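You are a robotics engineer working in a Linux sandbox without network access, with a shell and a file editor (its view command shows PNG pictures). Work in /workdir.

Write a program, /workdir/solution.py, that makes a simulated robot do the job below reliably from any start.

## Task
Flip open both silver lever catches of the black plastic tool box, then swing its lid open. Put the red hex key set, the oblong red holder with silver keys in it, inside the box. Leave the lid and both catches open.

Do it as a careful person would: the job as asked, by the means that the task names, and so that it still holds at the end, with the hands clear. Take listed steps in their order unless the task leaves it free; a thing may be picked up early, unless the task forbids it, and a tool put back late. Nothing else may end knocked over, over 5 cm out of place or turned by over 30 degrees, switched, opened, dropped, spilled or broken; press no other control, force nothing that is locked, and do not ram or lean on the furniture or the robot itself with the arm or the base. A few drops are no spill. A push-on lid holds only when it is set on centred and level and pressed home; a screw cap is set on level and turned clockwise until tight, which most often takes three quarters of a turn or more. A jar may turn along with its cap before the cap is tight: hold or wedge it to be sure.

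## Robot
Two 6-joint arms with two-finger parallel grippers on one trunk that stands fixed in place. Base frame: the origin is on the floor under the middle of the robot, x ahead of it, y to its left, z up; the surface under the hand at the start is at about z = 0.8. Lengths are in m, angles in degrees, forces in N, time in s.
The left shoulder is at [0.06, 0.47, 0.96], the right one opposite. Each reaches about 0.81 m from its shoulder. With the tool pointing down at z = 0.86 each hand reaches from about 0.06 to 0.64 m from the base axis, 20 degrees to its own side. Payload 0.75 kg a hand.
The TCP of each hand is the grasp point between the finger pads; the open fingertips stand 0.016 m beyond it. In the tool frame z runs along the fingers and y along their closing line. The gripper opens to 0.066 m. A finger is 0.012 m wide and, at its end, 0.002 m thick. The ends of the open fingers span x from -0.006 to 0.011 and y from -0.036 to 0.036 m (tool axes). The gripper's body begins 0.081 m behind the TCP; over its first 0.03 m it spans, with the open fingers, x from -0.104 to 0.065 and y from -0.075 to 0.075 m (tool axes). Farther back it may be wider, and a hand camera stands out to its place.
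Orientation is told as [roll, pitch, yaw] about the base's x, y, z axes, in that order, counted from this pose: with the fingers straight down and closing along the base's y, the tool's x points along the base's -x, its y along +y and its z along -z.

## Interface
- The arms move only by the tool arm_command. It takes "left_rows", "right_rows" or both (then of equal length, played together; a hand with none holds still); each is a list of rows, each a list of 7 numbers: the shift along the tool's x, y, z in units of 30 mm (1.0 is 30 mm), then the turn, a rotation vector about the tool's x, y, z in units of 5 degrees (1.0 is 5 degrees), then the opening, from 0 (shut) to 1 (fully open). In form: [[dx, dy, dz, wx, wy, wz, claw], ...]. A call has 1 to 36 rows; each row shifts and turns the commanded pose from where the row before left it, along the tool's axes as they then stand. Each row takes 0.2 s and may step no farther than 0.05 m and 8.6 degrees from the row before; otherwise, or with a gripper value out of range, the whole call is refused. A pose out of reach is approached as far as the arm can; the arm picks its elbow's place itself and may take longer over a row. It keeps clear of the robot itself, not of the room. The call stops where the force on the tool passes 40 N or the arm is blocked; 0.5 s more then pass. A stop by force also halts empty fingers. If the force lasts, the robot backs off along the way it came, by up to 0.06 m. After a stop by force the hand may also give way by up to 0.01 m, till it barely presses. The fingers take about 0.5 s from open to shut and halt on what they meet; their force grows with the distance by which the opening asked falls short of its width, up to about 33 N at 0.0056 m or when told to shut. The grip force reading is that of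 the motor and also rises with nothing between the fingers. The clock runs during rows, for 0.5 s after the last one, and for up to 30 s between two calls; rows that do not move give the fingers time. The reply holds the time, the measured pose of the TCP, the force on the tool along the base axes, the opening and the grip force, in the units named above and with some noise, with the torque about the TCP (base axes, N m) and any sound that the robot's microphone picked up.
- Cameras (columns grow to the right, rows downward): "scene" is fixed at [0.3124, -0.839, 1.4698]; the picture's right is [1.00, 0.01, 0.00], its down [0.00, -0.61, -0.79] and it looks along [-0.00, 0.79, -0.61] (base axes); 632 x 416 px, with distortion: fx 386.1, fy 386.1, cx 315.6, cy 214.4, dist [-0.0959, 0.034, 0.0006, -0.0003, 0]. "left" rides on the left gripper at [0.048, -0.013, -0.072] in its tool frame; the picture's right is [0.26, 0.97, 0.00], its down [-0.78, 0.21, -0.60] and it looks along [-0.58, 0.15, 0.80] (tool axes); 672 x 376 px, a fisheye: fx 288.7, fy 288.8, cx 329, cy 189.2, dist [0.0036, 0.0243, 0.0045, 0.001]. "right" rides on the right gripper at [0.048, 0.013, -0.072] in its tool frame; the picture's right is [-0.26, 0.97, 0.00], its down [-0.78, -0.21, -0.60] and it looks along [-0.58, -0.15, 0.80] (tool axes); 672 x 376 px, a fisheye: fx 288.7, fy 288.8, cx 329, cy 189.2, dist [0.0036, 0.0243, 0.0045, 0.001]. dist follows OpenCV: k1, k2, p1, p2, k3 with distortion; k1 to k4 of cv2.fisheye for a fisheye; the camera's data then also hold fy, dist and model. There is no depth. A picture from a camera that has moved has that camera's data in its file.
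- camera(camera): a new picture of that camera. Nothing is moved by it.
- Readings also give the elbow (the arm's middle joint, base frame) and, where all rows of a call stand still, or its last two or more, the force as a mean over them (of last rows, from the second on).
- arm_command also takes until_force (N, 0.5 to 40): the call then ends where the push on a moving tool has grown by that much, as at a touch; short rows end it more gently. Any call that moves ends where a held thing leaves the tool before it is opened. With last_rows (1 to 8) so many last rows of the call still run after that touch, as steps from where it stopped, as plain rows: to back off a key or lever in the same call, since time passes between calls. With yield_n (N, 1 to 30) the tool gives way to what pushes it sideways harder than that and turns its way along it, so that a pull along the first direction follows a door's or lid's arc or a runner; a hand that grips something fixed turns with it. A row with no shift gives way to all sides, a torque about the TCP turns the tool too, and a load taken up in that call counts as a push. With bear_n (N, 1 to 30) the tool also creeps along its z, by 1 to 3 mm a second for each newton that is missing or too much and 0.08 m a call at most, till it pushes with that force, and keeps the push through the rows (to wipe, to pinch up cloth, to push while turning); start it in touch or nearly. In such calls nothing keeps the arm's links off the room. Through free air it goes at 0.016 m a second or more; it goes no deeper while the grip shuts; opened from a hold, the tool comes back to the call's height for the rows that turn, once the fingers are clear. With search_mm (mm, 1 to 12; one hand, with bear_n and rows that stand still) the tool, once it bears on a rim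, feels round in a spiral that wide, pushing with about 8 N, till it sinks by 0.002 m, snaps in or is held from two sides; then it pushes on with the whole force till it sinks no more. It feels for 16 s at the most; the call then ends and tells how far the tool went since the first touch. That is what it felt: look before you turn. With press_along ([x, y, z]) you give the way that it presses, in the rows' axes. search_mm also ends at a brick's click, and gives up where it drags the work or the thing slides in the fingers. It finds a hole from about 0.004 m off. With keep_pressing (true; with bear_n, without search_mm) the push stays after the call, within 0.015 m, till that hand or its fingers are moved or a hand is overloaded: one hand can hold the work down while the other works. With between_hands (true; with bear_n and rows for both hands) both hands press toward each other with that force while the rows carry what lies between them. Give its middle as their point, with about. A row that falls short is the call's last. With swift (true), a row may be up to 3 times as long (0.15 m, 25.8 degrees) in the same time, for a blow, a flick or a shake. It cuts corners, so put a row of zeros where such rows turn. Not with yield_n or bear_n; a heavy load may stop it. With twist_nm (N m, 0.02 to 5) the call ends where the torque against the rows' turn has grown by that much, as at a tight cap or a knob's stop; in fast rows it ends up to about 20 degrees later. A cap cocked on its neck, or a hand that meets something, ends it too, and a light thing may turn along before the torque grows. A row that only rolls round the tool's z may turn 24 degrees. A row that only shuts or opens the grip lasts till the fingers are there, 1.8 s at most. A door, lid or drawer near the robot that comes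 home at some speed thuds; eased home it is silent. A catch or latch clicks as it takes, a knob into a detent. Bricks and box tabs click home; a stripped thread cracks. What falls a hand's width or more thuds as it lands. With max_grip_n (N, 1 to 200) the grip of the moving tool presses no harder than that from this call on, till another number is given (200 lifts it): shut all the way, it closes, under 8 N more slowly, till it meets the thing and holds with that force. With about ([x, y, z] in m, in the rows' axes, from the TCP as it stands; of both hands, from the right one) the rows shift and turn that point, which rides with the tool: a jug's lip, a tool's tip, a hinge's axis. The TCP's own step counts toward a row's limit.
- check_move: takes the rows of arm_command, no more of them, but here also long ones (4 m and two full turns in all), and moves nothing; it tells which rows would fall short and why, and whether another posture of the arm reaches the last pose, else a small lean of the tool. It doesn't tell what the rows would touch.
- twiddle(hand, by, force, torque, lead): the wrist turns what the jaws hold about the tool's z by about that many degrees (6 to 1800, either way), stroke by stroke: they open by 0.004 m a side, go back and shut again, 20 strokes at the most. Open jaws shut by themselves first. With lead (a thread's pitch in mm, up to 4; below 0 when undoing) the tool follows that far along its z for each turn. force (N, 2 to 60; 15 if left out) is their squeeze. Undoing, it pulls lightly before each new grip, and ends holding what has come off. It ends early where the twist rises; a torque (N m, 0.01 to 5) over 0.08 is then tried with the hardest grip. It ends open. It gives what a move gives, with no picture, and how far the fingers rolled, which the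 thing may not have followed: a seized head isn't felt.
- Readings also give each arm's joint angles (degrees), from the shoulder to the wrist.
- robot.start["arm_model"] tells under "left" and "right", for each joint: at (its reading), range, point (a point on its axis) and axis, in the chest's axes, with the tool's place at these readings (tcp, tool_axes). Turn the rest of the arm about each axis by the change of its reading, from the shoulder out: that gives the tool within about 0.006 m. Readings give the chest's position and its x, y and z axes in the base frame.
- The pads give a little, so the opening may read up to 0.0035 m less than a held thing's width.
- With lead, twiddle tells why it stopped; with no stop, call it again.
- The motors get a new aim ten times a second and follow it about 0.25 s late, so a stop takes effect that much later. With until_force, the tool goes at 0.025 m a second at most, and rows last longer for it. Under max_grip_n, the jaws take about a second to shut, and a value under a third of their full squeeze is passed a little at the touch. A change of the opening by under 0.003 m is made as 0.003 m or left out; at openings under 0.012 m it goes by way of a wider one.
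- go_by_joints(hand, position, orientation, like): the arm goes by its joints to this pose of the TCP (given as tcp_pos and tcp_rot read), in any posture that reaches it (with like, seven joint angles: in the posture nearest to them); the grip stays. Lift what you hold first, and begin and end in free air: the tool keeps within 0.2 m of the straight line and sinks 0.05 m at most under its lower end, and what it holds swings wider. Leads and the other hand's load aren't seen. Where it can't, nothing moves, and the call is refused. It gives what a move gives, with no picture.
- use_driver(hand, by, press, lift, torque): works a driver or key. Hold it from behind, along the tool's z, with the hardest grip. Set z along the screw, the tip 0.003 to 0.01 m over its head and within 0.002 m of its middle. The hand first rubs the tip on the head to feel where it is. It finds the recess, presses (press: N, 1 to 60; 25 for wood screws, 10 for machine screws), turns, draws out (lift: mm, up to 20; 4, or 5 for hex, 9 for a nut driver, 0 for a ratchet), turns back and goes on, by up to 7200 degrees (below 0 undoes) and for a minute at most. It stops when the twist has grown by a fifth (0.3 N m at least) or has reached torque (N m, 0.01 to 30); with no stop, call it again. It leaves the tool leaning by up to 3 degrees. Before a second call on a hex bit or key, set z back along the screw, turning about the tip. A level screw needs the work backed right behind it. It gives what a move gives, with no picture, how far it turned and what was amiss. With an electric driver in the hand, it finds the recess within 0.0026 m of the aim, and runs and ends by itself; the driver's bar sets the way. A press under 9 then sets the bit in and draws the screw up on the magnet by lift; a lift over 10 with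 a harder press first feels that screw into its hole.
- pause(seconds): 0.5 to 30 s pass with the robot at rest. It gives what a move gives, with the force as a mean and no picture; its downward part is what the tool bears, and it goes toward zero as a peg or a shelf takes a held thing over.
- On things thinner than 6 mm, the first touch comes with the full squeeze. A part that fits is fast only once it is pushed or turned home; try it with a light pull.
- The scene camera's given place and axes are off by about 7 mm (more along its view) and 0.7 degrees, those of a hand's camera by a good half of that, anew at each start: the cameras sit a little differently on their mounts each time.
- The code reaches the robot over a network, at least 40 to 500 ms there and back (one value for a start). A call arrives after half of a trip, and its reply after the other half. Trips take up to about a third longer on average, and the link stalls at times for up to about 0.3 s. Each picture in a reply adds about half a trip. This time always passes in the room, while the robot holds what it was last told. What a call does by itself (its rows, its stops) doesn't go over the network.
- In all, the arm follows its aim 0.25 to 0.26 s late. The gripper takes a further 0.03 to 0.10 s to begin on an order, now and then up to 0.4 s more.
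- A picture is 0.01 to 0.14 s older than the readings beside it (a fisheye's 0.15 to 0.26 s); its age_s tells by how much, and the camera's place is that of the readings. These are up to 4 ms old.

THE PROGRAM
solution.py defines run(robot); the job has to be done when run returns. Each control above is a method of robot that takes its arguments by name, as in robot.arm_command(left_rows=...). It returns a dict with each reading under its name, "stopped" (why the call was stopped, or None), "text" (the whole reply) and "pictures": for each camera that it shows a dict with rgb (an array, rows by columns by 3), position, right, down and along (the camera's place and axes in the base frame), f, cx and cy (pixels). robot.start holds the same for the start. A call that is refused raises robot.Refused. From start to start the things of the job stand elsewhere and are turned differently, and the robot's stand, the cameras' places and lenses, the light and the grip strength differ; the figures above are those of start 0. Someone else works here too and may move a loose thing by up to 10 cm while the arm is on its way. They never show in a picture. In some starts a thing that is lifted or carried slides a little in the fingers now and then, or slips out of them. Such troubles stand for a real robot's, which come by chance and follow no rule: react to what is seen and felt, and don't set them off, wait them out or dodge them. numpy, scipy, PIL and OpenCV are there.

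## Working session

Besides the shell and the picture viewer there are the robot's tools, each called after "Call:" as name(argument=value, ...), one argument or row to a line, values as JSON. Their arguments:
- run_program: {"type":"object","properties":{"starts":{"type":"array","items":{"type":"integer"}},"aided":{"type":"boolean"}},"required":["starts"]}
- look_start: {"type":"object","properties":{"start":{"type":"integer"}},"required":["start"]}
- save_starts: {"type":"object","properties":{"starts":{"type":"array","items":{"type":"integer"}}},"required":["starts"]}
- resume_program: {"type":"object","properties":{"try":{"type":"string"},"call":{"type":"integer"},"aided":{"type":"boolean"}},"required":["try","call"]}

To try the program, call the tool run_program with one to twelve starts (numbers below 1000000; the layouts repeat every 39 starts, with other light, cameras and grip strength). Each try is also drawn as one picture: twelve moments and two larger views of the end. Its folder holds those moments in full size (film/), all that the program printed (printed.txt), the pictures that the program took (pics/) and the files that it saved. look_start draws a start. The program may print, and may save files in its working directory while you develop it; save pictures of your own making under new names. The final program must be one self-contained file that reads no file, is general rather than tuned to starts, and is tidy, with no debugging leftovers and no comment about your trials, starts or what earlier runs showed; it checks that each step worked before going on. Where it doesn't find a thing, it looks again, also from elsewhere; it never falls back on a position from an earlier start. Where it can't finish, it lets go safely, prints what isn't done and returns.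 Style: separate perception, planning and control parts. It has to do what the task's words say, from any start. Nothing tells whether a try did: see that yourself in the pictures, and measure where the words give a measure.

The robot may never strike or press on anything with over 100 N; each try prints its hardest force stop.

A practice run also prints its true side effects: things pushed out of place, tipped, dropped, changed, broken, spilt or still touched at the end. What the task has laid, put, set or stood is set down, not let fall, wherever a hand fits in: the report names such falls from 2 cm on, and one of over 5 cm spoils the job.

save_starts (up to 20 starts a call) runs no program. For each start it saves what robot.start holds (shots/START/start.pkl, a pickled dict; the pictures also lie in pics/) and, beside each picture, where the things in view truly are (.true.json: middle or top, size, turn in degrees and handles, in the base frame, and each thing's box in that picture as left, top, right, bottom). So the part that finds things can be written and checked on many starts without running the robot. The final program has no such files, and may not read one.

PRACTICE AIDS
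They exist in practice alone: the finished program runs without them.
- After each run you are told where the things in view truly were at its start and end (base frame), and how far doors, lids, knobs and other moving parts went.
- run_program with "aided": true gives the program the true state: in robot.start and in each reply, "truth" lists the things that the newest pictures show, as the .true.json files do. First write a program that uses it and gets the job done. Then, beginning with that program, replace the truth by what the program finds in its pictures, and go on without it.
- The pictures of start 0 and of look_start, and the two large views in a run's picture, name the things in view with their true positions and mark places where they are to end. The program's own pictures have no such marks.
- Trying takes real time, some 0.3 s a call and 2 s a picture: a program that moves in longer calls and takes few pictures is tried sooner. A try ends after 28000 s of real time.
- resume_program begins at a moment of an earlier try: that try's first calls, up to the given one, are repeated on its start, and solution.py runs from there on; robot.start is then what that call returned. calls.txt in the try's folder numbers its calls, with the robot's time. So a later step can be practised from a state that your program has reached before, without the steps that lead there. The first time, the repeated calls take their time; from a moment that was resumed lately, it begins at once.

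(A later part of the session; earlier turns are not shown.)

```bash
cd /workdir; wc -l src/*; cat src/a_head.py src/b_cam.py src/c_box.py
```

```text
  134 src/a_head.py
  237 src/b_cam.py
  168 src/c_box.py
  158 src/d_keys.py
  186 src/e_plan.py
  166 src/f_ctl.py
  326 src/g_job.py
 1375 total
"""Open the tool box (both catches, then the lid) and lay the hex key set inside it.

The arms' readings are good to some millimetres but are off by several degrees, so all work
is guided by wire models fitted to the pictures: the fingers tell how a hand's camera sits on
its mount, and the box tells where the hand truly is.
"""
import collections
import contextlib
import functools
import itertools
from dataclasses import dataclass, replace

import cv2
import numpy as np
from scipy.optimize import least_squares
from scipy.spatial.transform import Rotation

X, Y, Z = np.eye(3)
BENCH_Z = 0.80
RIGHT_HAND_AREA = np.array([[0.15, -0.70], [0.75, 0.15]])

# The arms; the gripper is told in tool axes.
SIDE = {"right": -1, "left": 1}
SHOULDER = np.array([0.06, 0.47, 0.96])
EASY_REACH, FULL_REACH, WRIST_BEHIND_TCP = 0.58, 0.60, 0.20
FULL_GAP = 0.066
FINGERTIP = np.array([0.0, 0.0, 0.016])
WRIST_JOINT, WRIST_DOWN, WRIST_UP = 5, [30, -15, 0, 105, 0, 90, 30], [12, -19, 0, 148, -75, -58, 45]

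# The box, in its own frame: the origin is under its middle, x points from the catches to the hinge.
HALF_DEPTH, HALF_LENGTH, RIM_Z, TOP_Z = 0.0625, 0.17, 0.0705, 0.110
HINGE = np.array([0.064, 0.0, 0.070])
LID_OPEN = 105.0
LIP_X, LIP_HALF_WIDTH, LIP_Z = -0.074, 0.035, (0.074, 0.080)
CATCH_Y = {"right": -0.095, "left": 0.095}
CATCH_X, CATCH_Z, CATCH_HALF_WIDTH = (-0.0763, -0.0733, -0.064), (0.0375, 0.0839, 0.0885), 0.018
CATCH_PIVOT = np.array([-0.067, 0.0, 0.041])
CATCH_OPEN = 80.0
FLOOR_Z = 0.004

# The hex key set's red holder: its length, width and height, and how far its side plates are from its middle.
KEYS_SIZE, PLATE_OFFSET = np.array([0.102, 0.033, 0.027]), 0.014


class Setback(Exception):
    """A step went wrong; the hands withdraw and the job goes on from what is then seen."""


class Refusal(Setback):
    """The robot refused a call, and nothing moved."""


# ======================================================================================
# Geometry
# ======================================================================================

def turn(axis, degrees):
    return Rotation.from_rotvec(np.radians(degrees) * np.asarray(axis, float)).as_matrix()


def from_rotvec(vector):
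    return Rotation.from_rotvec(vector).as_matrix()


def to_rotvec(matrix):
    return Rotation.from_matrix(matrix).as_rotvec()


def tool_axes(roll=0.0, pitch=0.0, yaw=0.0):
    """The tool's axes (as columns) for an orientation as the robot tells it."""
    return turn(Z, yaw) @ turn(Y, pitch) @ turn(X, roll) @ np.diag([-1.0, 1.0, -1.0])


def tool_angles(axes):
    return Rotation.from_matrix(axes @ tool_axes()).as_euler("xyz", degrees=True)


def unit(vectors):
    return vectors / (np.linalg.norm(vectors, axis=-1, keepdims=True) + 1e-12)


def wrap(degrees, period=360.0):
    return (degrees + period / 2) % period - period / 2


def grid(*ranges):
    return np.array(list(itertools.product(*ranges)), float)


@dataclass(frozen=True)
class Pose:
    """A rigid placement: position p and axes R (as columns)."""
    p: np.ndarray
    R: np.ndarray

    @staticmethod
    def upright(x, y, z, yaw):
        return Pose(np.array([x, y, z], float), turn(Z, yaw))

    @staticmethod
    def about(point, rotation):
        return Pose(point - rotation @ point, rotation)

    @property
    def yaw(self):
        return float(np.degrees(np.arctan2(self.R[1, 0], self.R[0, 0])))

    def __matmul__(self, other):
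        return Pose(self.p + self.R @ other.p, self.R @ other.R)

    def __call__(self, points):
        return np.asarray(points) @ self.R.T + self.p

    def inverse(self):
        return Pose(-self.R.T @ self.p, self.R.T)

    def shifted(self, shift):
        return Pose(self.p + shift, self.R)

    def nudged(self, change, centre):
        """Turned by the rotation vector change[:3] about centre, then shifted by change[3:]."""
        return (Pose.about(centre, from_rotvec(change[:3])) @ self).shifted(change[3:])

    def change_to(self, other):
        """The change that nudges this pose, about its own position, onto the other."""
        return np.r_[to_rotvec(other.R @ self.R.T), other.p - self.p]

    def way_to(self, other, count):
        """So many poses, evenly spaced from this one to the other."""
        return [self.nudged(share * self.change_to(other), self.p) for share in np.linspace(0, 1, count)]


IDENTITY = Pose(np.zeros(3), np.eye(3))


# ======================================================================================
# Perception: cameras and edge matching
# ======================================================================================

class Lens:
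    """Maps between points in a camera's frame and its pixels."""

    def __init__(self, picture):
        self.focal = np.array([picture["f"], picture.get("fy", picture["f"])], float)
        self.centre = np.array([picture["cx"], picture["cy"]], float)
        self.dist = np.array(picture.get("dist", np.zeros(5)), float)
        self.fisheye = picture.get("model") == "fisheye"

    def project(self, points):
        """Pixels of the points; those outside the field of view land far off the picture."""
        k = self.dist
        side = np.hypot(points[..., 0], points[..., 1]) + 1e-12
        angle = np.arctan2(side, points[..., 2])
        if self.fisheye:
            a2 = angle ** 2
            scale = angle * (1 + a2 * (k[0] + a2 * (k[1] + a2 * (k[2] + a2 * k[3])))) / side
            flat = points[..., :2] * scale[..., None]
        else:
            depth = np.maximum(points[..., 2], 1e-6)
            x, y = points[..., 0] / depth, points[..., 1] / depth
            r2 = x * x + y * y
            scale = 1 + r2 * (k[0] + r2 * (k[1] + r2 * k[4]))
            flat = np.stack([x * scale + 2 * k[2] * x * y + k[3] * (r2 + 2 * x * x),
                             y * scale + k[2] * (r2 + 2 * y * y) + 2 * k[3] * x * y], -1)
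        inside = angle < (1.7 if self.fisheye else 1.0)
        return np.where(inside[..., None], flat * self.focal + self.centre, -1e4)

    def rays(self, pixels):
        """Directions in which the pixels look."""
        flat = np.asarray(pixels, float)[:, None]
        matrix = np.array([[self.focal[0], 0, self.centre[0]], [0, self.focal[1], self.centre[1]], [0, 0, 1]])
        undistort = cv2.fisheye.undistortPoints if self.fisheye else cv2.undistortPoints
        return np.c_[undistort(flat, matrix, self.dist)[:, 0], np.ones(len(flat))]

    def field(self, shape):
        """True where the picture is lit by the lens."""
        rows, columns = np.indices(shape)
        radius = np.hypot((columns - self.centre[0]) / self.focal[0], (rows - self.centre[1]) / self.focal[1])
        return radius < (1.12 if self.fisheye else np.inf)


@dataclass(frozen=True)
class View:
    """A picture with the camera's pose; clear is 1 where neither fingers nor the lens's rim hide the room."""
    rgb: np.ndarray
    shade: np.ndarray
    clear: np.ndarray
    lens: Lens
    pose: Pose

    @staticmethod
    def of(picture):
        rgb = np.asarray(picture["rgb"], np.uint8)[..., :3]
        lens = Lens(picture)
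        u, _, vt = np.linalg.svd(np.array([picture["right"], picture["down"], picture["along"]], float).T)
        shade = np.log(cv2.GaussianBlur(rgb.astype(np.float32).mean(2), (0, 0), 0.9) + 20)
        return View(rgb, shade, lens.field(shade.shape).astype(np.float32), lens,
                    Pose(np.array(picture["position"], float), u @ vt))

    def pixels(self, points):
        return self.lens.project((points - self.pose.p) @ self.pose.R)

    def sees(self, pixels):
        return sample(self.clear, pixels) > 0.99

    def seen_from(self, frame):
        """The same view with the camera's pose told in another frame."""
        return replace(self, pose=frame.inverse() @ self.pose)


def sample(image, pixels):
    """Interpolated values of the image at the pixels; zero off the picture."""
    flat = pixels.reshape(-1, 2).astype(np.float32)
    padded = np.zeros((len(flat) // 1024 + 1, 1024, 2), np.float32)
    padded.reshape(-1, 2)[:len(flat)] = flat
    values = cv2.remap(image, padded, None, cv2.INTER_LINEAR)
    return values.reshape(-1, *image.shape[2:])[:len(flat)].reshape(pixels.shape[:-1] + image.shape[2:])


# What the picture does across an edge, going outward from the face that is seen.
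BRIGHTENS, DARKENS, CHANGES, DARK_LINE = 1, -1, 0, 2


@dataclass(frozen=True)
class Outline:
    """Points on the edges that a camera should see, with their direction, outward side and look."""
    points: np.ndarray
    tangents: np.ndarray
    outward: np.ndarray
    looks: np.ndarray

    def where(self, keep):
        return Outline(self.points[keep], self.tangents[keep], self.outward[keep], self.looks[keep])

    def visible_in(self, view):
        return self.where(view.sees(view.pixels(self.points)))

    def project(self, view):
        """The points' pixels and the outward normals of the edges there."""
        pixels = view.pixels(self.points)
        along = view.pixels(self.points + 1e-4 * self.tangents) - pixels
        normals = unit(along[:, ::-1] * [1, -1])
        side = ((view.pixels(self.points + 1e-4 * self.outward) - pixels) * normals).sum(1)
        return pixels, normals * np.where(side < 0, -1, 1)[:, None]


def match_edges(view, outline, spread):
    """For each point: how far along its normal a fitting edge lies (pixels), and how well it fits (0 to 1)."""
    pixels, normals = outline.project(view)
    steps = np.arange(-2.5 * spread - 3, 2.5 * spread + 3.01, 0.5)
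    across = pixels[:, None] + steps[None, :, None] * normals[:, None]
    along = (normals[:, ::-1] * [1, -1])[:, None]
    profile = sum(sample(view.shade, across + k * along) for k in (-2, 0, 2)) / 3
    rise = profile[:, 5:-3] - profile[:, 3:-5]
    dip = np.minimum(profile[:, :-8], profile[:, 8:]) - profile[:, 4:-4]
    looks = outline.looks[:, None]
    strength = np.select([looks == CHANGES, looks == DARK_LINE], [abs(rise), dip], rise * looks).clip(0)
    before, here, after = strength[:, :-2], strength[:, 1:-1], strength[:, 2:]
    peak = (here >= before) & (here > after) & view.sees(across[:, 5:-5])
    offset = steps[5:-5] + peak * 0.25 * (before - after) / np.minimum(before - 2 * here + after, -1e-6)
    weight = peak * here ** 2 / (here ** 2 + 0.08 ** 2) * np.exp(-0.5 * (offset / spread) ** 2)
    best = weight.argmax(1)[:, None]
    return np.take_along_axis(offset, best, 1)[:, 0], np.take_along_axis(weight, best, 1)[:, 0]


def rough_changes(view, outline, changes, centre, count):
    """Of the candidate changes of the camera's pose, the few distinct ones that best line up the outline."""
    outline = outline.where(abs(outline.looks) == 1)
    normals = outline.project(view)[1] * outline.looks[:, None]
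    slope = np.dstack(np.gradient(cv2.GaussianBlur(view.shade, (0, 0), 2.5))[::-1]) * view.clear[..., None]
    rotations = Rotation.from_rotvec(changes[:, :3]).as_matrix()
    pixels = view.pixels((outline.points - centre - changes[:, None, 3:]) @ rotations + centre)
    scores = np.tanh((sample(slope, pixels) * normals).sum(-1) / 0.04).sum(1)
    chosen = []
    for index in np.argsort(-scores)[:300]:
        if all(np.median(np.linalg.norm(pixels[index] - pixels[other], axis=1)) > 7 for other in chosen):
            chosen.append(index)
    return changes[chosen[:count]]


@dataclass(frozen=True)
class Fit:
    """A camera's pose in a model's frame, with the share and the number of edge points that agree."""
    pose: Pose
    quality: float
    support: float

    @property
    def merit(self):
        return self.quality * self.support


def fit_camera(view, outline_from, change, centre, doubt, spreads=(6, 5, 4, 3, 2, 2, 1.5, 1.5)):
    """Move the camera till a model's edges lie on the picture's.

    outline_from gives the model's outline for a camera position; change is the first guess of the
    move (see Pose.nudged) and doubt the standard error of the view's pose in the same six terms.
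    """
    def moved(by):
        return replace(view, pose=view.pose.nudged(by, centre))

    stiffness = 1 / np.asarray(doubt) ** 2
    for spread in spreads:
        current = moved(change)
        outline = outline_from(current.pose.p).visible_in(current)
        if len(outline.points) < 12:
            return Fit(view.pose, 0.0, 0.0)
        offset, weight = match_edges(current, outline, spread)
        pixels, normals = outline.project(current)
        jacobian = np.stack([((moved(change + 1e-5 * axis).pixels(outline.points) - pixels) * normals).sum(1) / 1e-5
                             for axis in np.eye(6)], 1)
        weighted = jacobian.T * weight / spread ** 2
        change = change + np.linalg.solve(weighted @ jacobian + np.diag(stiffness),
                                          weighted @ offset - stiffness * change)
    return Fit(moved(change).pose, float(weight.mean()), float(weight.sum()))


def pose_doubt(degrees, metres):
    return np.r_[[np.radians(degrees)] * 3, [metres] * 3]


def spaced(start, end, count):
    start, end = np.asarray(start, float), np.asarray(end, float)
    return start + ((np.arange(count) + 0.5) / count)[:, None] * (end - start)


# ======================================================================================
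# Perception: the fingers
# ======================================================================================

def finger_outline():
    """The edges near the tips of the open fingers, in the tool's frame."""
    edges = []
    for side in (-1, 1):
        inner = side * FULL_GAP / 2
        back, front = [-0.002, inner, 0.016], [0.0077, inner, 0.016]
        edges += [(back, [-0.0096, inner, -0.025], -X, 18),
                  (back, front, Z, 8),
                  ([0.0077, inner + side * 0.001, 0.016], [0.018, inner + side * 0.012, -0.025], side * Y, 18)]
    return Outline(np.vstack([spaced(a, b, n) for a, b, _, n in edges]),
                   np.vstack([[unit(np.subtract(b, a))] * n for a, b, _, n in edges]),
                   np.vstack([[out] * n for _, _, out, n in edges]),
                   np.full(sum(edge[3] for edge in edges), BRIGHTENS))


def fit_mount(views, nominal):
    """The camera's pose on the tool, from pictures in which the open fingers stand before a light ground."""
    view = replace(views[0], shade=np.max([v.shade for v in views], axis=0), pose=nominal)
    outline = finger_outline()
    span = np.arange(-0.012, 0.0121, 0.0015)
    changes = grid([0], [0], [0], span, span, 1.3 * span)
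    fits = [fit_camera(view, lambda eye: outline, change, nominal.p, pose_doubt(0.3, 0.004), (4, 3, 2, 2, 1.5, 1.5))
            for change in rough_changes(view, outline, changes, nominal.p, 3)]
    return max(fits, key=lambda fit: fit.support)


def clear_of_fingers(view, mount, gap, loaded):
    """The view's clear part without the fingers, which stand gap apart, and without their load."""
    sections = [(0.016, -0.002, 0.0077, 0.001), (-0.010, -0.007, 0.0143, 0.008), (-0.038, -0.013, 0.022, 0.017),
                (-0.050, -0.016, 0.030, 0.020), (-0.064, -0.020, 0.031, 0.024), (-0.082, -0.022, 0.026, 0.030)]
    solids = [[[x, side * (gap / 2 + y), z] for z, x0, x1, thick in pair for x in (x0, x1) for y in (0, thick)]
              for side in (-1, 1) for pair in zip(sections, sections[1:])]
    if loaded:
        solids.append(grid(np.linspace(-0.065, 0.065, 7), (-0.019, 0.019), (-0.005, 0.027)))
    covered = np.zeros(view.shade.shape, np.uint8)
    for corners in solids:
        pixels = view.lens.project(mount.inverse()(corners))
        pixels = pixels[pixels[:, 0] > -1e3]
        if len(pixels) > 2:
            cv2.fillConvexPoly(covered, cv2.convexHull(np.int32(pixels)), 1)
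    return view.clear * (1 - cv2.dilate(covered, np.ones((11, 11), np.uint8)))

# ======================================================================================
# Perception: the box
# ======================================================================================

def lid_pose(degrees):
    return Pose.about(HINGE, turn(Y, degrees))


def catch_pose(degrees):
    return Pose.about(CATCH_PIVOT, turn(-Y, degrees))


@dataclass(frozen=True)
class Block:
    """A solid of the box's model: its edges look one way with one face in sight, another way with both."""
    part: str
    pose: Pose
    low: tuple
    high: tuple
    spacing: float
    rim_look: int
    top_crease_look: int = CHANGES

    def distances(self, points):
        """How far outside the block each point is; below zero inside it."""
        local = self.pose.inverse()(points)
        beyond = np.maximum(self.low - local, local - self.high)
        return np.linalg.norm(beyond.clip(0), axis=1) + beyond.max(1).clip(max=0)

    def hides(self, points, eye):
        origin, rays = self.pose.inverse()(eye), (points - eye) @ self.pose.R + 1e-12
        a, b = (np.add(self.low, 3e-4) - origin) / rays, (np.add(self.high, -3e-4) - origin) / rays
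        enter, leave = np.minimum(a, b).max(1), np.maximum(a, b).min(1)
        return (enter < leave) & (enter < 1) & (leave > 0)

    def edge_points(self):
        """For each point on an edge: the point, the edge's direction, the normals of its two faces, its two looks."""
        middle, half = np.add(self.low, self.high) / 2, np.subtract(self.high, self.low) / 2
        for (along, first, second), s, t in itertools.product(((X, Z, Y), (Y, Z, X), (Z, X, Y)), (-1, 1), (-1, 1)):
            face, other = s * first, t * second
            centre = middle + half * (face + other)
            crease_look = self.top_crease_look if face[2] > 0 else CHANGES
            for point in spaced(centre - half * along, centre + half * along, int(2 * half @ along / self.spacing)):
                yield (self.pose(point), *(self.pose.R @ v for v in (along, face, other)), self.rim_look, crease_look)


def box_blocks(lid, catches):
    d, l, w = HALF_DEPTH, HALF_LENGTH, LIP_HALF_WIDTH
    if lid == 0:
        yield Block("shell", IDENTITY, (-d, -l, 0), (d, l, TOP_Z), 0.008, BRIGHTENS, DARKENS)
    else:
        yield Block("shell", IDENTITY, (-d, -l, 0), (d, l, RIM_Z), 0.008, BRIGHTENS)
        yield Block("shell", lid_pose(lid), (-d, -l, RIM_Z), (d, l, TOP_Z), 0.008, BRIGHTENS)
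    yield Block("lip", lid_pose(lid), (LIP_X, -w, LIP_Z[0]), (-d, w, LIP_Z[1]), 0.0085, CHANGES)
    for name, angle in catches.items():
        (front, back, hook), (bottom, under_hook, top) = CATCH_X, CATCH_Z
        y0, y1 = CATCH_Y[name] - CATCH_HALF_WIDTH, CATCH_Y[name] + CATCH_HALF_WIDTH
        look = DARKENS if angle == 0 else CHANGES
        yield Block(name, catch_pose(angle), (front, y0, bottom), (back, y1, top), 0.004, look)
        yield Block(name, catch_pose(angle), (back, y0, under_hook), (hook, y1, top), 0.004, look)


def seam_points():
    """The dark line under the shut lid, told like the points on a block's edges."""
    d, l = HALF_DEPTH, HALF_LENGTH
    for start, end, face in (([-d, -l], [-d, l], -X), ([-d, -l], [d, -l], -Y), ([-d, l], [d, l], Y)):
        for point in spaced(start, end, int(np.linalg.norm(np.subtract(end, start)) / 0.008)):
            yield np.r_[point, RIM_Z], np.cross(face, Z), face, face, DARK_LINE, DARK_LINE


class BoxModel:
    """The box's solids and edges, with its lid and catches at the given angles."""

    def __init__(self, lid=0, right=0, left=0):
        self.height = TOP_Z if lid == 0 else RIM_Z
        self.blocks = list(box_blocks(lid, {"right": right, "left": left}))
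        rows = [(*row, "shell") for row in seam_points()] if lid == 0 else []
        for block in self.blocks:
            edges = list(block.edge_points())
            points = np.array([row[0] for row in edges])
            free = np.all([other.distances(points) > 1e-4 for other in self.blocks if other is not block], axis=0)
            rows += [(*row, block.part) for row in itertools.compress(edges, free)]
        (self.points, self.tangents, self.faces, self.others,
         self.rim_looks, self.crease_looks, self.parts) = map(np.array, zip(*rows))

    def outline(self, eye, part=None):
        """The edges that can be seen from eye, of all parts or of the named one.

        The black shell is darker than what lies behind it, except where it is seen at a grazing angle.
        """
        sight = unit(self.points - eye)
        face_seen, other_seen = ((sight * normal).sum(1) < -0.03 for normal in (self.faces, self.others))
        keep = (face_seen | other_seen) & ~np.any([block.hides(self.points, eye) for block in self.blocks], axis=0)
        seen, outward = np.where(face_seen[:, None], [self.faces, self.others], [self.others, self.faces])
        may_gleam = ((sight * seen).sum(1) > -0.35) & (self.rim_looks == BRIGHTENS)
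        looks = np.select([face_seen & other_seen, may_gleam], [self.crease_looks, CHANGES], self.rim_looks)
        return Outline(self.points, self.tangents, outward, looks).where(keep & (part is None or self.parts == part))

    def clearance(self, points):
        return float(np.min([block.distances(points) for block in self.blocks]))


box_model = functools.lru_cache(maxsize=256)(BoxModel)


def box_candidates(view, height, count=5):
    """Places on the bench, catches toward the robot, where a dark block of the box's plan and this height stands out."""
    cell = 0.005
    axis = np.arange(-0.6, 0.6, cell)
    cells = np.stack(np.meshgrid(axis, axis, [0.0], indexing="ij"), -1)[:, :, 0]
    halves = (round(HALF_DEPTH / cell), round(HALF_LENGTH / cell))
    blurred = cv2.GaussianBlur(view.shade, (0, 0), 1.2)
    found = []
    for yaw in range(-60, 61, 5):
        frame = Pose.upright(0.45, 0.0, BENCH_Z, yaw)
        sides = []
        for z in (0.0, height):
            pixels = view.pixels(frame(cells + z * Z))
            flat, seen = sample(blurred, pixels), view.sees(pixels)
            for across in (0, 1):
                ahead, behind = (np.roll(flat, k, across) for k in (-2, 2))
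                step = np.tanh((ahead - behind) / 0.5) * np.roll(seen, -2, across) * np.roll(seen, 2, across)
                length = 2 * halves[1 - across] + 1
                step = cv2.blur(step.astype(np.float32), (1, length) if across else (length, 1))
                sides += [s * np.roll(step, -s * halves[across], across) for s in (-1, 1)]
        score = np.sqrt(np.maximum(sides[:4], sides[4:]).clip(0) + 0.05).sum(0)
        score *= abs(frame(cells)[..., 0] - 0.48) < 0.28
        for i, j in np.argwhere((score == cv2.dilate(score, np.ones((15, 15)))) & (score > 0.8 * score.max())):
            found.append((score[i, j], Pose(frame(cells[i, j]), frame.R)))
    chosen = []
    for _, pose in sorted(found, key=lambda item: -item[0]):
        if all(np.linalg.norm(pose.p - other.p) > 0.025 or abs(pose.yaw - other.yaw) > 12 for other in chosen):
            chosen.append(pose)
        if len(chosen) == count:
            break
    return chosen


def fit_box(view, model, box, centre, degrees, metres):
    """The camera's pose in the frame of the box, which stands at about the pose box.

    The view's pose may be off by so many degrees, turned about the point centre, and so many metres.
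    """
    view, centre = view.seen_from(box), box.inverse()(centre)
    span = np.radians(degrees) * np.linspace(-2, 2, 9)
    shifts = metres * np.vstack([np.zeros(3), np.eye(3), -np.eye(3)])
    changes = np.array([np.r_[rotation, shift] for rotation in grid(span, span, span) for shift in shifts])
    outline = model.outline(view.pose.p)
    outline = outline.where(np.arange(len(outline.points)) % 2 == 0)
    starts = [np.zeros(6), *rough_changes(view, outline, changes, centre, 6)]
    fits = [fit_camera(view, model.outline, start, centre, pose_doubt(degrees, metres)) for start in starts]
    return max(fits, key=lambda fit: fit.merit)


def search_box(view, model, degrees, guesses=()):
    """Find the box anywhere in a view whose axes may be off by so many degrees."""
    return max((fit_box(view, model, box, view.pose.p, degrees, 0.012)
                for box in [*guesses, *box_candidates(view, model.height)]), key=lambda fit: fit.merit)


def catch_angle(view, name):
    """The angle at which the named catch best matches a view whose pose is told in the box's frame."""
    def agreement(angle):
        outline = box_model(**{name: angle}).outline(view.pose.p, name).visible_in(view)
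        return match_edges(view, outline, 2.0)[1].sum() / (len(outline.points) + 10) if len(outline.points) else 0.0

    return max(range(0, int(CATCH_OPEN) + 1, 10), key=agreement)
```

```bash
cd /workdir; cat src/d_keys.py src/e_plan.py
```

```text
# ======================================================================================
# Perception: the hex key set
# ======================================================================================

@dataclass(frozen=True)
class Keys:
    """A sighting of the set. Its pose has the origin under its middle and x along its length.

    misfit and share_seen tell of its outline; purity is the share of the red around it that is its own.
    """
    pose: Pose
    misfit: float
    share_seen: float
    purity: float


def on_level(eye, rays, z):
    """Where rays from the eye meet the level z, as x and y."""
    return (eye + rays * ((z - eye[2]) / np.minimum(rays[:, 2:], -1e-3)))[:, :2]


def red_mask(view):
    """1 on the red things that the view shows clearly."""
    red, green, blue = cv2.GaussianBlur(view.rgb.astype(np.float32), (0, 0), 0.7).transpose(2, 0, 1)
    redness = (red - green - 0.7 * np.maximum(green - blue, 0)) / (red + green + blue + 60)
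    count, labels = cv2.connectedComponents(np.uint8((redness > 0.10) & (view.clear > 0)))
    vivid = np.bincount(labels[redness > 0.14], minlength=count) >= 4
    return np.float32((labels > 0) & vivid[labels])


def keys_candidates(view, red, floor, count=5):
    """Poses of the set at which the top edges of its two side plates fall on red."""
    cell, half = 0.0025, 24
    xs, ys = (np.arange(low, high, cell) for low, high in RIGHT_HAND_AREA.T)
    plan = np.stack(np.meshgrid(xs, ys, [floor + KEYS_SIZE[2]], indexing="ij"), -1)[:, :, 0]
    evidence = sample(1.5 * red - 0.5 * view.clear, view.pixels(plan))
    offsets = cell * grid(range(-half, half + 1), range(-half, half + 1), [0]).reshape(2 * half + 1, -1, 3)
    yaws, scores = np.arange(0, 180, 4), []
    for yaw in yaws:
        along, across, _ = abs(offsets @ turn(Z, yaw)).transpose(2, 0, 1)
        plates = (along < KEYS_SIZE[0] / 2) * np.exp(-0.5 * ((across - PLATE_OFFSET) / 0.002) ** 2)
        scores.append(cv2.filter2D(evidence, -1, np.float32(plates / plates.sum())))
    score, best = np.max(scores, 0), np.argmax(scores, 0)
    peaks = np.argwhere((score == cv2.dilate(score, np.ones((9, 9)))) & (score > 0.12))
    return [Pose.upright(xs[i], ys[j], floor, yaws[best[i, j]])
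            for i, j in sorted(peaks, key=lambda peak: -score[tuple(peak)])[:count]]


def fit_keys(eye, spots, cut_off, guess):
    """Shift a block of the set's size from the guess till its outline spans the red spots that lie close around it."""
    angles = np.radians(np.arange(0, 360, 15))
    directions = np.array([np.cos(angles), np.sin(angles)])
    corners = grid((-0.5, 0.5), (-0.5, 0.5), (0, 1)) * KEYS_SIZE
    floor, reaches = guess.p[2], spots @ directions

    def block_extent(place):
        x, y, rise, yaw = place
        seen = on_level(eye, Pose.upright(x, y, floor + rise, yaw)(corners) - eye, floor + KEYS_SIZE[2] / 2)
        return (seen @ directions).max(0)

    def misses(place, extent, whole):
        beyond = block_extent(place) - extent
        return np.r_[np.where(whole, beyond, np.minimum(beyond, 0.05 * beyond)), 1.5 * place[2]]

    place = [*guess.p[:2], 0.0, guess.yaw]
    for margin in (0.008, 0.005, 0.004):
        outside = (reaches - block_extent(place)).max(1)
        own = outside < margin
        if own.sum() < 25:
            return None
        extent = reaches[own].max(0)
        whole = ~((reaches[own] > extent - 0.003) & cut_off[own, None]).any(0)
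        result = least_squares(misses, place, x_scale=[0.01, 0.01, 0.01, 10], args=(extent, whole))
        place = result.x
    misfit = np.sqrt(2 * result.cost / max(whole.sum() - 4, 1))
    return Keys(Pose.upright(*place[:2], floor, place[3]), float(misfit), float(whole.mean()),
                float(own.sum() / (outside < 0.02).sum()))


def find_keys(view, floor):
    """The red thing in the view that is most like the set, or None."""
    red, eye = red_mask(view), view.pose.p
    rows, columns = np.nonzero(red)
    if len(rows) == 0:
        return None
    spots = on_level(eye, view.lens.rays(np.c_[columns, rows]) @ view.pose.R.T, floor + KEYS_SIZE[2] / 2)
    cut_off = cv2.erode(view.clear, np.ones((7, 7)), borderValue=0)[rows, columns] == 0
    sightings = [fit_keys(eye, spots, cut_off, guess) for guess in keys_candidates(view, red, floor)]
    likely = [keys for keys in sightings if keys is not None and keys.share_seen > 0.4 and keys.purity > 0.7
              and keys.misfit < 0.003 + 3 * np.linalg.norm(keys.pose.p - eye) / view.lens.focal[0]]
    return min(likely, key=lambda keys: (keys.misfit + 0.001) / keys.share_seen, default=None)


# ======================================================================================
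# Perception: what the sightings tell together
# ======================================================================================

def arm_jacobian(arm, angles):
    """How the tool turns and shifts with each joint, from the arm's model and its joint angles."""
    chain, axes, points = IDENTITY, [], []
    for point, axis, at, angle in zip(arm["point"], arm["axis"], arm["at"], angles):
        axes.append(chain.R @ axis)
        points.append(chain(point))
        chain = chain @ Pose.about(np.array(point), turn(axis, angle - at))
    return np.hstack([axes, np.cross(axes, chain(arm["tcp"]) - points)]).T


class Estimate:
    """A Kalman filter over the box's x, y and heading and the errors of both arms' joint readings."""

    JOINTS = {"right": slice(3, 10), "left": slice(10, 17)}
    JOINT_DOUBT = np.tile(np.radians([0.8, 0.8, 0.0, 0.8, 3.0, 2.0, 3.0]), 2)
    DRIFT = np.r_[0.0015, 0.0015, np.radians(0.4), 0.1 * JOINT_DOUBT]

    def __init__(self):
        self.state = np.zeros(17)
        self.covariance = np.diag(np.r_[np.zeros(3), self.JOINT_DOUBT] ** 2)
        self.box_known = False

    @property
    def box(self):
        return Pose.upright(*self.state[:2], BENCH_Z, np.degrees(self.state[2]))

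    def joint_errors(self, name):
        return self.state[self.JOINTS[name]]

    def forget_box(self):
        """The next sighting places the box anew, since the work may have shifted it."""
        self.box_known = False

    def _place_box(self, box):
        self.state[:3] = *box.p[:2], np.radians(box.yaw)
        self.covariance[:3] = self.covariance[:, :3] = 0
        self.covariance[:3, :3] = np.diag([0.1, 0.1, 0.5]) ** 2
        self.box_known = True

    def _compare(self, name, felt, jacobian, in_box):
        seen = self.box @ in_box
        slope = np.zeros((6, 17))
        slope[:, self.JOINTS[name]] = jacobian
        slope[3:5, :2] = -np.eye(2)
        slope[:, 2] = -np.r_[Z, np.cross(Z, seen.p - self.box.p)]
        spread = slope @ self.covariance @ slope.T + np.diag(pose_doubt(1.0, 0.0045) ** 2)
        return felt.change_to(seen), slope, np.linalg.inv(spread)

    def take_in(self, name, reading, jacobian, in_box):
        """The named hand, at this reading, saw itself at the pose in_box; a misfit too great means a moved box."""
        self.covariance += np.diag(self.DRIFT ** 2)
        felt = reading.nudged(jacobian @ self.joint_errors(name), reading.p)
        miss, slope, weight = self._compare(name, felt, jacobian, in_box)
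        if not self.box_known or miss @ weight @ miss > 30:
            self._place_box(felt @ in_box.inverse())
            miss, slope, weight = self._compare(name, felt, jacobian, in_box)
        gain = self.covariance @ slope.T @ weight
        self.state += gain @ miss
        self.covariance -= gain @ slope @ self.covariance


# ======================================================================================
# Planning: poses of the tool, in the box's frame unless told otherwise
# ======================================================================================

def with_tip_at(point, axes):
    return Pose(np.asarray(point, float) - axes @ FINGERTIP, axes)


def backed_off(pose, distance):
    return pose.shifted(-distance * pose.R[:, 2])


def at_height(pose, z):
    return Pose(np.r_[pose.p[:2], z], pose.R)


def shoulder_to_wrist(pose, side):
    """For a pose told in the base frame, as in the next two."""
    return backed_off(pose, WRIST_BEHIND_TCP).p - SHOULDER * [1, side, 1]


def overreach(pose, side):
    return max(0.0, np.linalg.norm(shoulder_to_wrist(pose, side)) - EASY_REACH)


def within_reach(pose, side):
    """The pose, drawn level toward the shoulder if the arm cannot stretch so far."""
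    away = shoulder_to_wrist(pose, side)
    beyond = np.hypot(*away[:2]) - np.sqrt(max(0.0, FULL_REACH ** 2 - away[2] ** 2))
    return pose.shifted(-max(0.0, beyond) * unit(away * [1, 1, 0]))


def rest_pose(side):
    """Where a hand waits, in the base frame."""
    return Pose(np.array([0.30, side * 0.33, 1.07]), tool_axes())


def overview_pose(side):
    """The hand's camera has the whole box and both catches in sight."""
    return Pose(np.array([-0.16, side * 0.10, 0.20]), tool_axes(pitch=-18))


def inside_view_pose():
    """The right hand's camera has the floor of the open box in sight."""
    return Pose(np.array([-0.02, -0.17, 0.21]), tool_axes(pitch=10, yaw=90))


def press_pose(box, side):
    """The shut fingertips on the lid, in the base frame; the hand leans back as far as the arm's reach asks."""
    spot = box([-0.030, 0.0, TOP_Z])
    away = spot - SHOULDER * [1, side, 1]
    poses = [with_tip_at(spot, tool_axes(pitch=-lean, yaw=np.degrees(np.arctan2(away[1], away[0]))))
             for lean in range(20, 60, 5)]
    return min(poses, key=lambda pose: overreach(pose.shifted(0.05 * Z), side))


# To pry a catch, the hand comes in from the box's end. The right one dips enough to clear the hex key set,
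# the left one, which reaches farther, little enough to keep its wrist bent.
PRY_GAP, PRY_SLANT, PRY_DIP = 0.038, 22, {"right": 36, "left": 28}


def sideways_axes(side, dip, twist=0.0):
    """The tool points along the box's front, with its camera underneath; twist rolls it the way a catch opens."""
    lean = turn(X, side * dip) @ turn(Z, side * PRY_SLANT) @ turn(-Y, twist)
    along, closing = lean @ (-side * Y), lean @ (side * X)
    return np.stack([np.cross(closing, along), closing, along], 1)


def sideways_rest_pose(side):
    """Where a hand waits with its wrist bent up, in the base frame."""
    return Pose(np.array([0.32, side * 0.25, 1.04]), sideways_axes(side, 10))


def sideways_view_pose(name):
    return with_tip_at([-0.14, SIDE[name] * 0.185, 0.135], sideways_axes(SIDE[name], PRY_DIP[name] - 3))


def pry_pose(name, depth=0.012, x=-0.0675, z=0.055, twist=0.0, more_dip=0.0):
    """The inner fingertip in the gap behind the catch's plate, at x and z when it is in at its full depth."""
    side, dip = SIDE[name], PRY_DIP[name]
    axes = sideways_axes(side, dip + more_dip, twist)
    tip = [x, CATCH_Y[name] + side * (CATCH_HALF_WIDTH - depth), z + (0.012 - depth) * np.tan(np.radians(dip))]
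    return with_tip_at(tip - side * PRY_GAP / 2 * axes[:, 1], axes)


def pry_twist(name):
    """The fingertip turns like a screwdriver between the box and the plate, which cracks the catch open."""
    return [pry_pose(name, x=-0.068 - 1.2e-4 * twist, twist=twist) for twist in (5, 15, 25, 35, 45)]


def pry_swing(name):
    """Aims that lead the loose catch outward and down; they lie beyond the fingertip's way, as the arm is soft."""
    return [pry_pose(name, 0.017, x, z, twist, more_dip) for x, z, twist, more_dip
            in ((-0.088, 0.062, 45, 0), (-0.094, 0.055, 35, 0), (-0.094, 0.043, 15, 3), (-0.092, 0.036, 0, 6))]


def over_catch(name):
    """The fingertip above the swung catch, far enough from its pivot to press it onto its stop."""
    return pry_pose(name, 0.015, x=-0.094, z=0.062, more_dip=6)


def lid_hook(angle):
    """The fingertips under the lid's lip; they creep inward as it rises, so that it cannot slide off them."""
    tip = [-HALF_DEPTH - 0.004 + 0.007 * np.clip(angle / 40, 0, 1), 0.0, LIP_Z[0] - 0.007]
    return with_tip_at(lid_pose(angle)(tip), tool_axes(pitch=-60))


def gripper_hull():
    """Points all over the open gripper, in tool axes."""
    fingers = [[x, side * (FULL_GAP / 2 + 0.002 + 0.3 * back), FINGERTIP[2] - back]
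               for back in np.linspace(0, 0.09, 7) for x in (-0.006 - 0.17 * back, 0.008 + 0.25 * back)
               for side in (-1, 1)]
    body = grid(np.linspace(-0.104, 0.065, 9), np.linspace(-0.075, 0.075, 7), (-0.081, -0.111))
    mount = grid(np.linspace(-0.13, 0.065, 9), (-0.035, 0.0, 0.035), (-0.14, -0.17))
    return np.vstack([fingers, body, mount])


def room_at(poses, hull, box, model):
    """The least distance between the box and a hull that takes these poses, told in the base frame."""
    return min(model.clearance(box.inverse()(pose(hull))) for pose in poses)


FAR_LOOK, NEAR_LOOK = 0.13, 0.055


@dataclass(frozen=True)
class Grasp:
    """A way to take the set across its width: the tool's turn from the set's heading, its tilt and lean, its offset."""
    half_turns: int
    tilt: float
    lean: float
    offset: float

    def on(self, keys):
        """The tool's pose on a set that lies at this pose."""
        heading = Pose(keys.p, turn(Z, keys.yaw + 180 * self.half_turns))
        return heading @ with_tip_at([self.offset, 0.0, 0.009], tool_axes(self.lean, self.tilt))

    def viewing(self, keys, distance):
        """The tool's pose at this distance from the grasp, with the whole set in its camera's sight."""
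        return self.on(keys) @ Pose(np.array([0.012, 0.0, -distance]), np.eye(3))

    def holding(self, x, y, z, yaw):
        """The tool's pose with the set, which squares itself to the pads, held level at this place."""
        return replace(self, half_turns=0, lean=0.0).on(Pose.upright(x, y, z, yaw))

    def beside_box(self):
        """The set is higher than the rim, and the camera sees the box past it."""
        return self.holding(-0.03, -HALF_LENGTH - 0.11, RIM_Z + 0.035, 30)

    def inside_box(self, height=FLOOR_Z):
        return self.holding(0.0, -0.075, height, 90)


def choose_grasp(keys, box, model):
    """The plainest grasp for the right hand that keeps clear of the box and within the arm's range."""
    hull = gripper_hull()

    def cost(grasp):
        way = [grasp.on(keys), grasp.viewing(keys, NEAR_LOOK), grasp.viewing(keys, FAR_LOOK)]
        reaches = [np.linalg.norm(shoulder_to_wrist(pose, SIDE["right"]))
                   for pose in (way[1], box @ grasp.inside_box(RIM_Z + 0.05))]
        return (max(0.0, 0.022 - room_at(way, hull, box, model))
                + sum(5 * max(0.0, reach - EASY_REACH + 0.035) ** 2 for reach in reaches)
                + 2e-4 * (abs(grasp.tilt) + 2 * abs(grasp.lean)) + 0.2 * abs(grasp.offset)
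                + 2e-5 * abs(wrap(keys.yaw + 180 * grasp.half_turns - 45)))

    return min((Grasp(*choice) for choice in itertools.product((0, 1), (0, -15, 10), (0, -10, 10), (0, -0.012, 0.012))
                if abs(wrap(keys.yaw + 180 * choice[0] - 35)) < 115), key=cost)


def carry_way(start, goal, box, model):
    """Poses from the grasp up to the goal; the set travels close over the bench where the box leaves room."""
    hull = np.vstack([gripper_hull(), grid(np.linspace(-0.065, 0.065, 5), (-0.018, 0.018), (0.025,))])
    first, last = (at_height(pose, start.p[2] + 0.04) for pose in (start, goal))
    if room_at(first.way_to(last, 12), hull, box, model) > 0.018:
        return [first, last, goal]
    return [at_height(start, goal.p[2]), goal]


def search_poses():
    """Poses of the right hand, in the base frame, from which its camera covers the bench within its reach."""
    return [Pose(np.array([x, y, 1.06]), tool_axes(pitch=20))
            for x, y in ((0.36, -0.37), (0.44, -0.46), (0.44, -0.28), (0.30, -0.52), (0.32, -0.15))]
```

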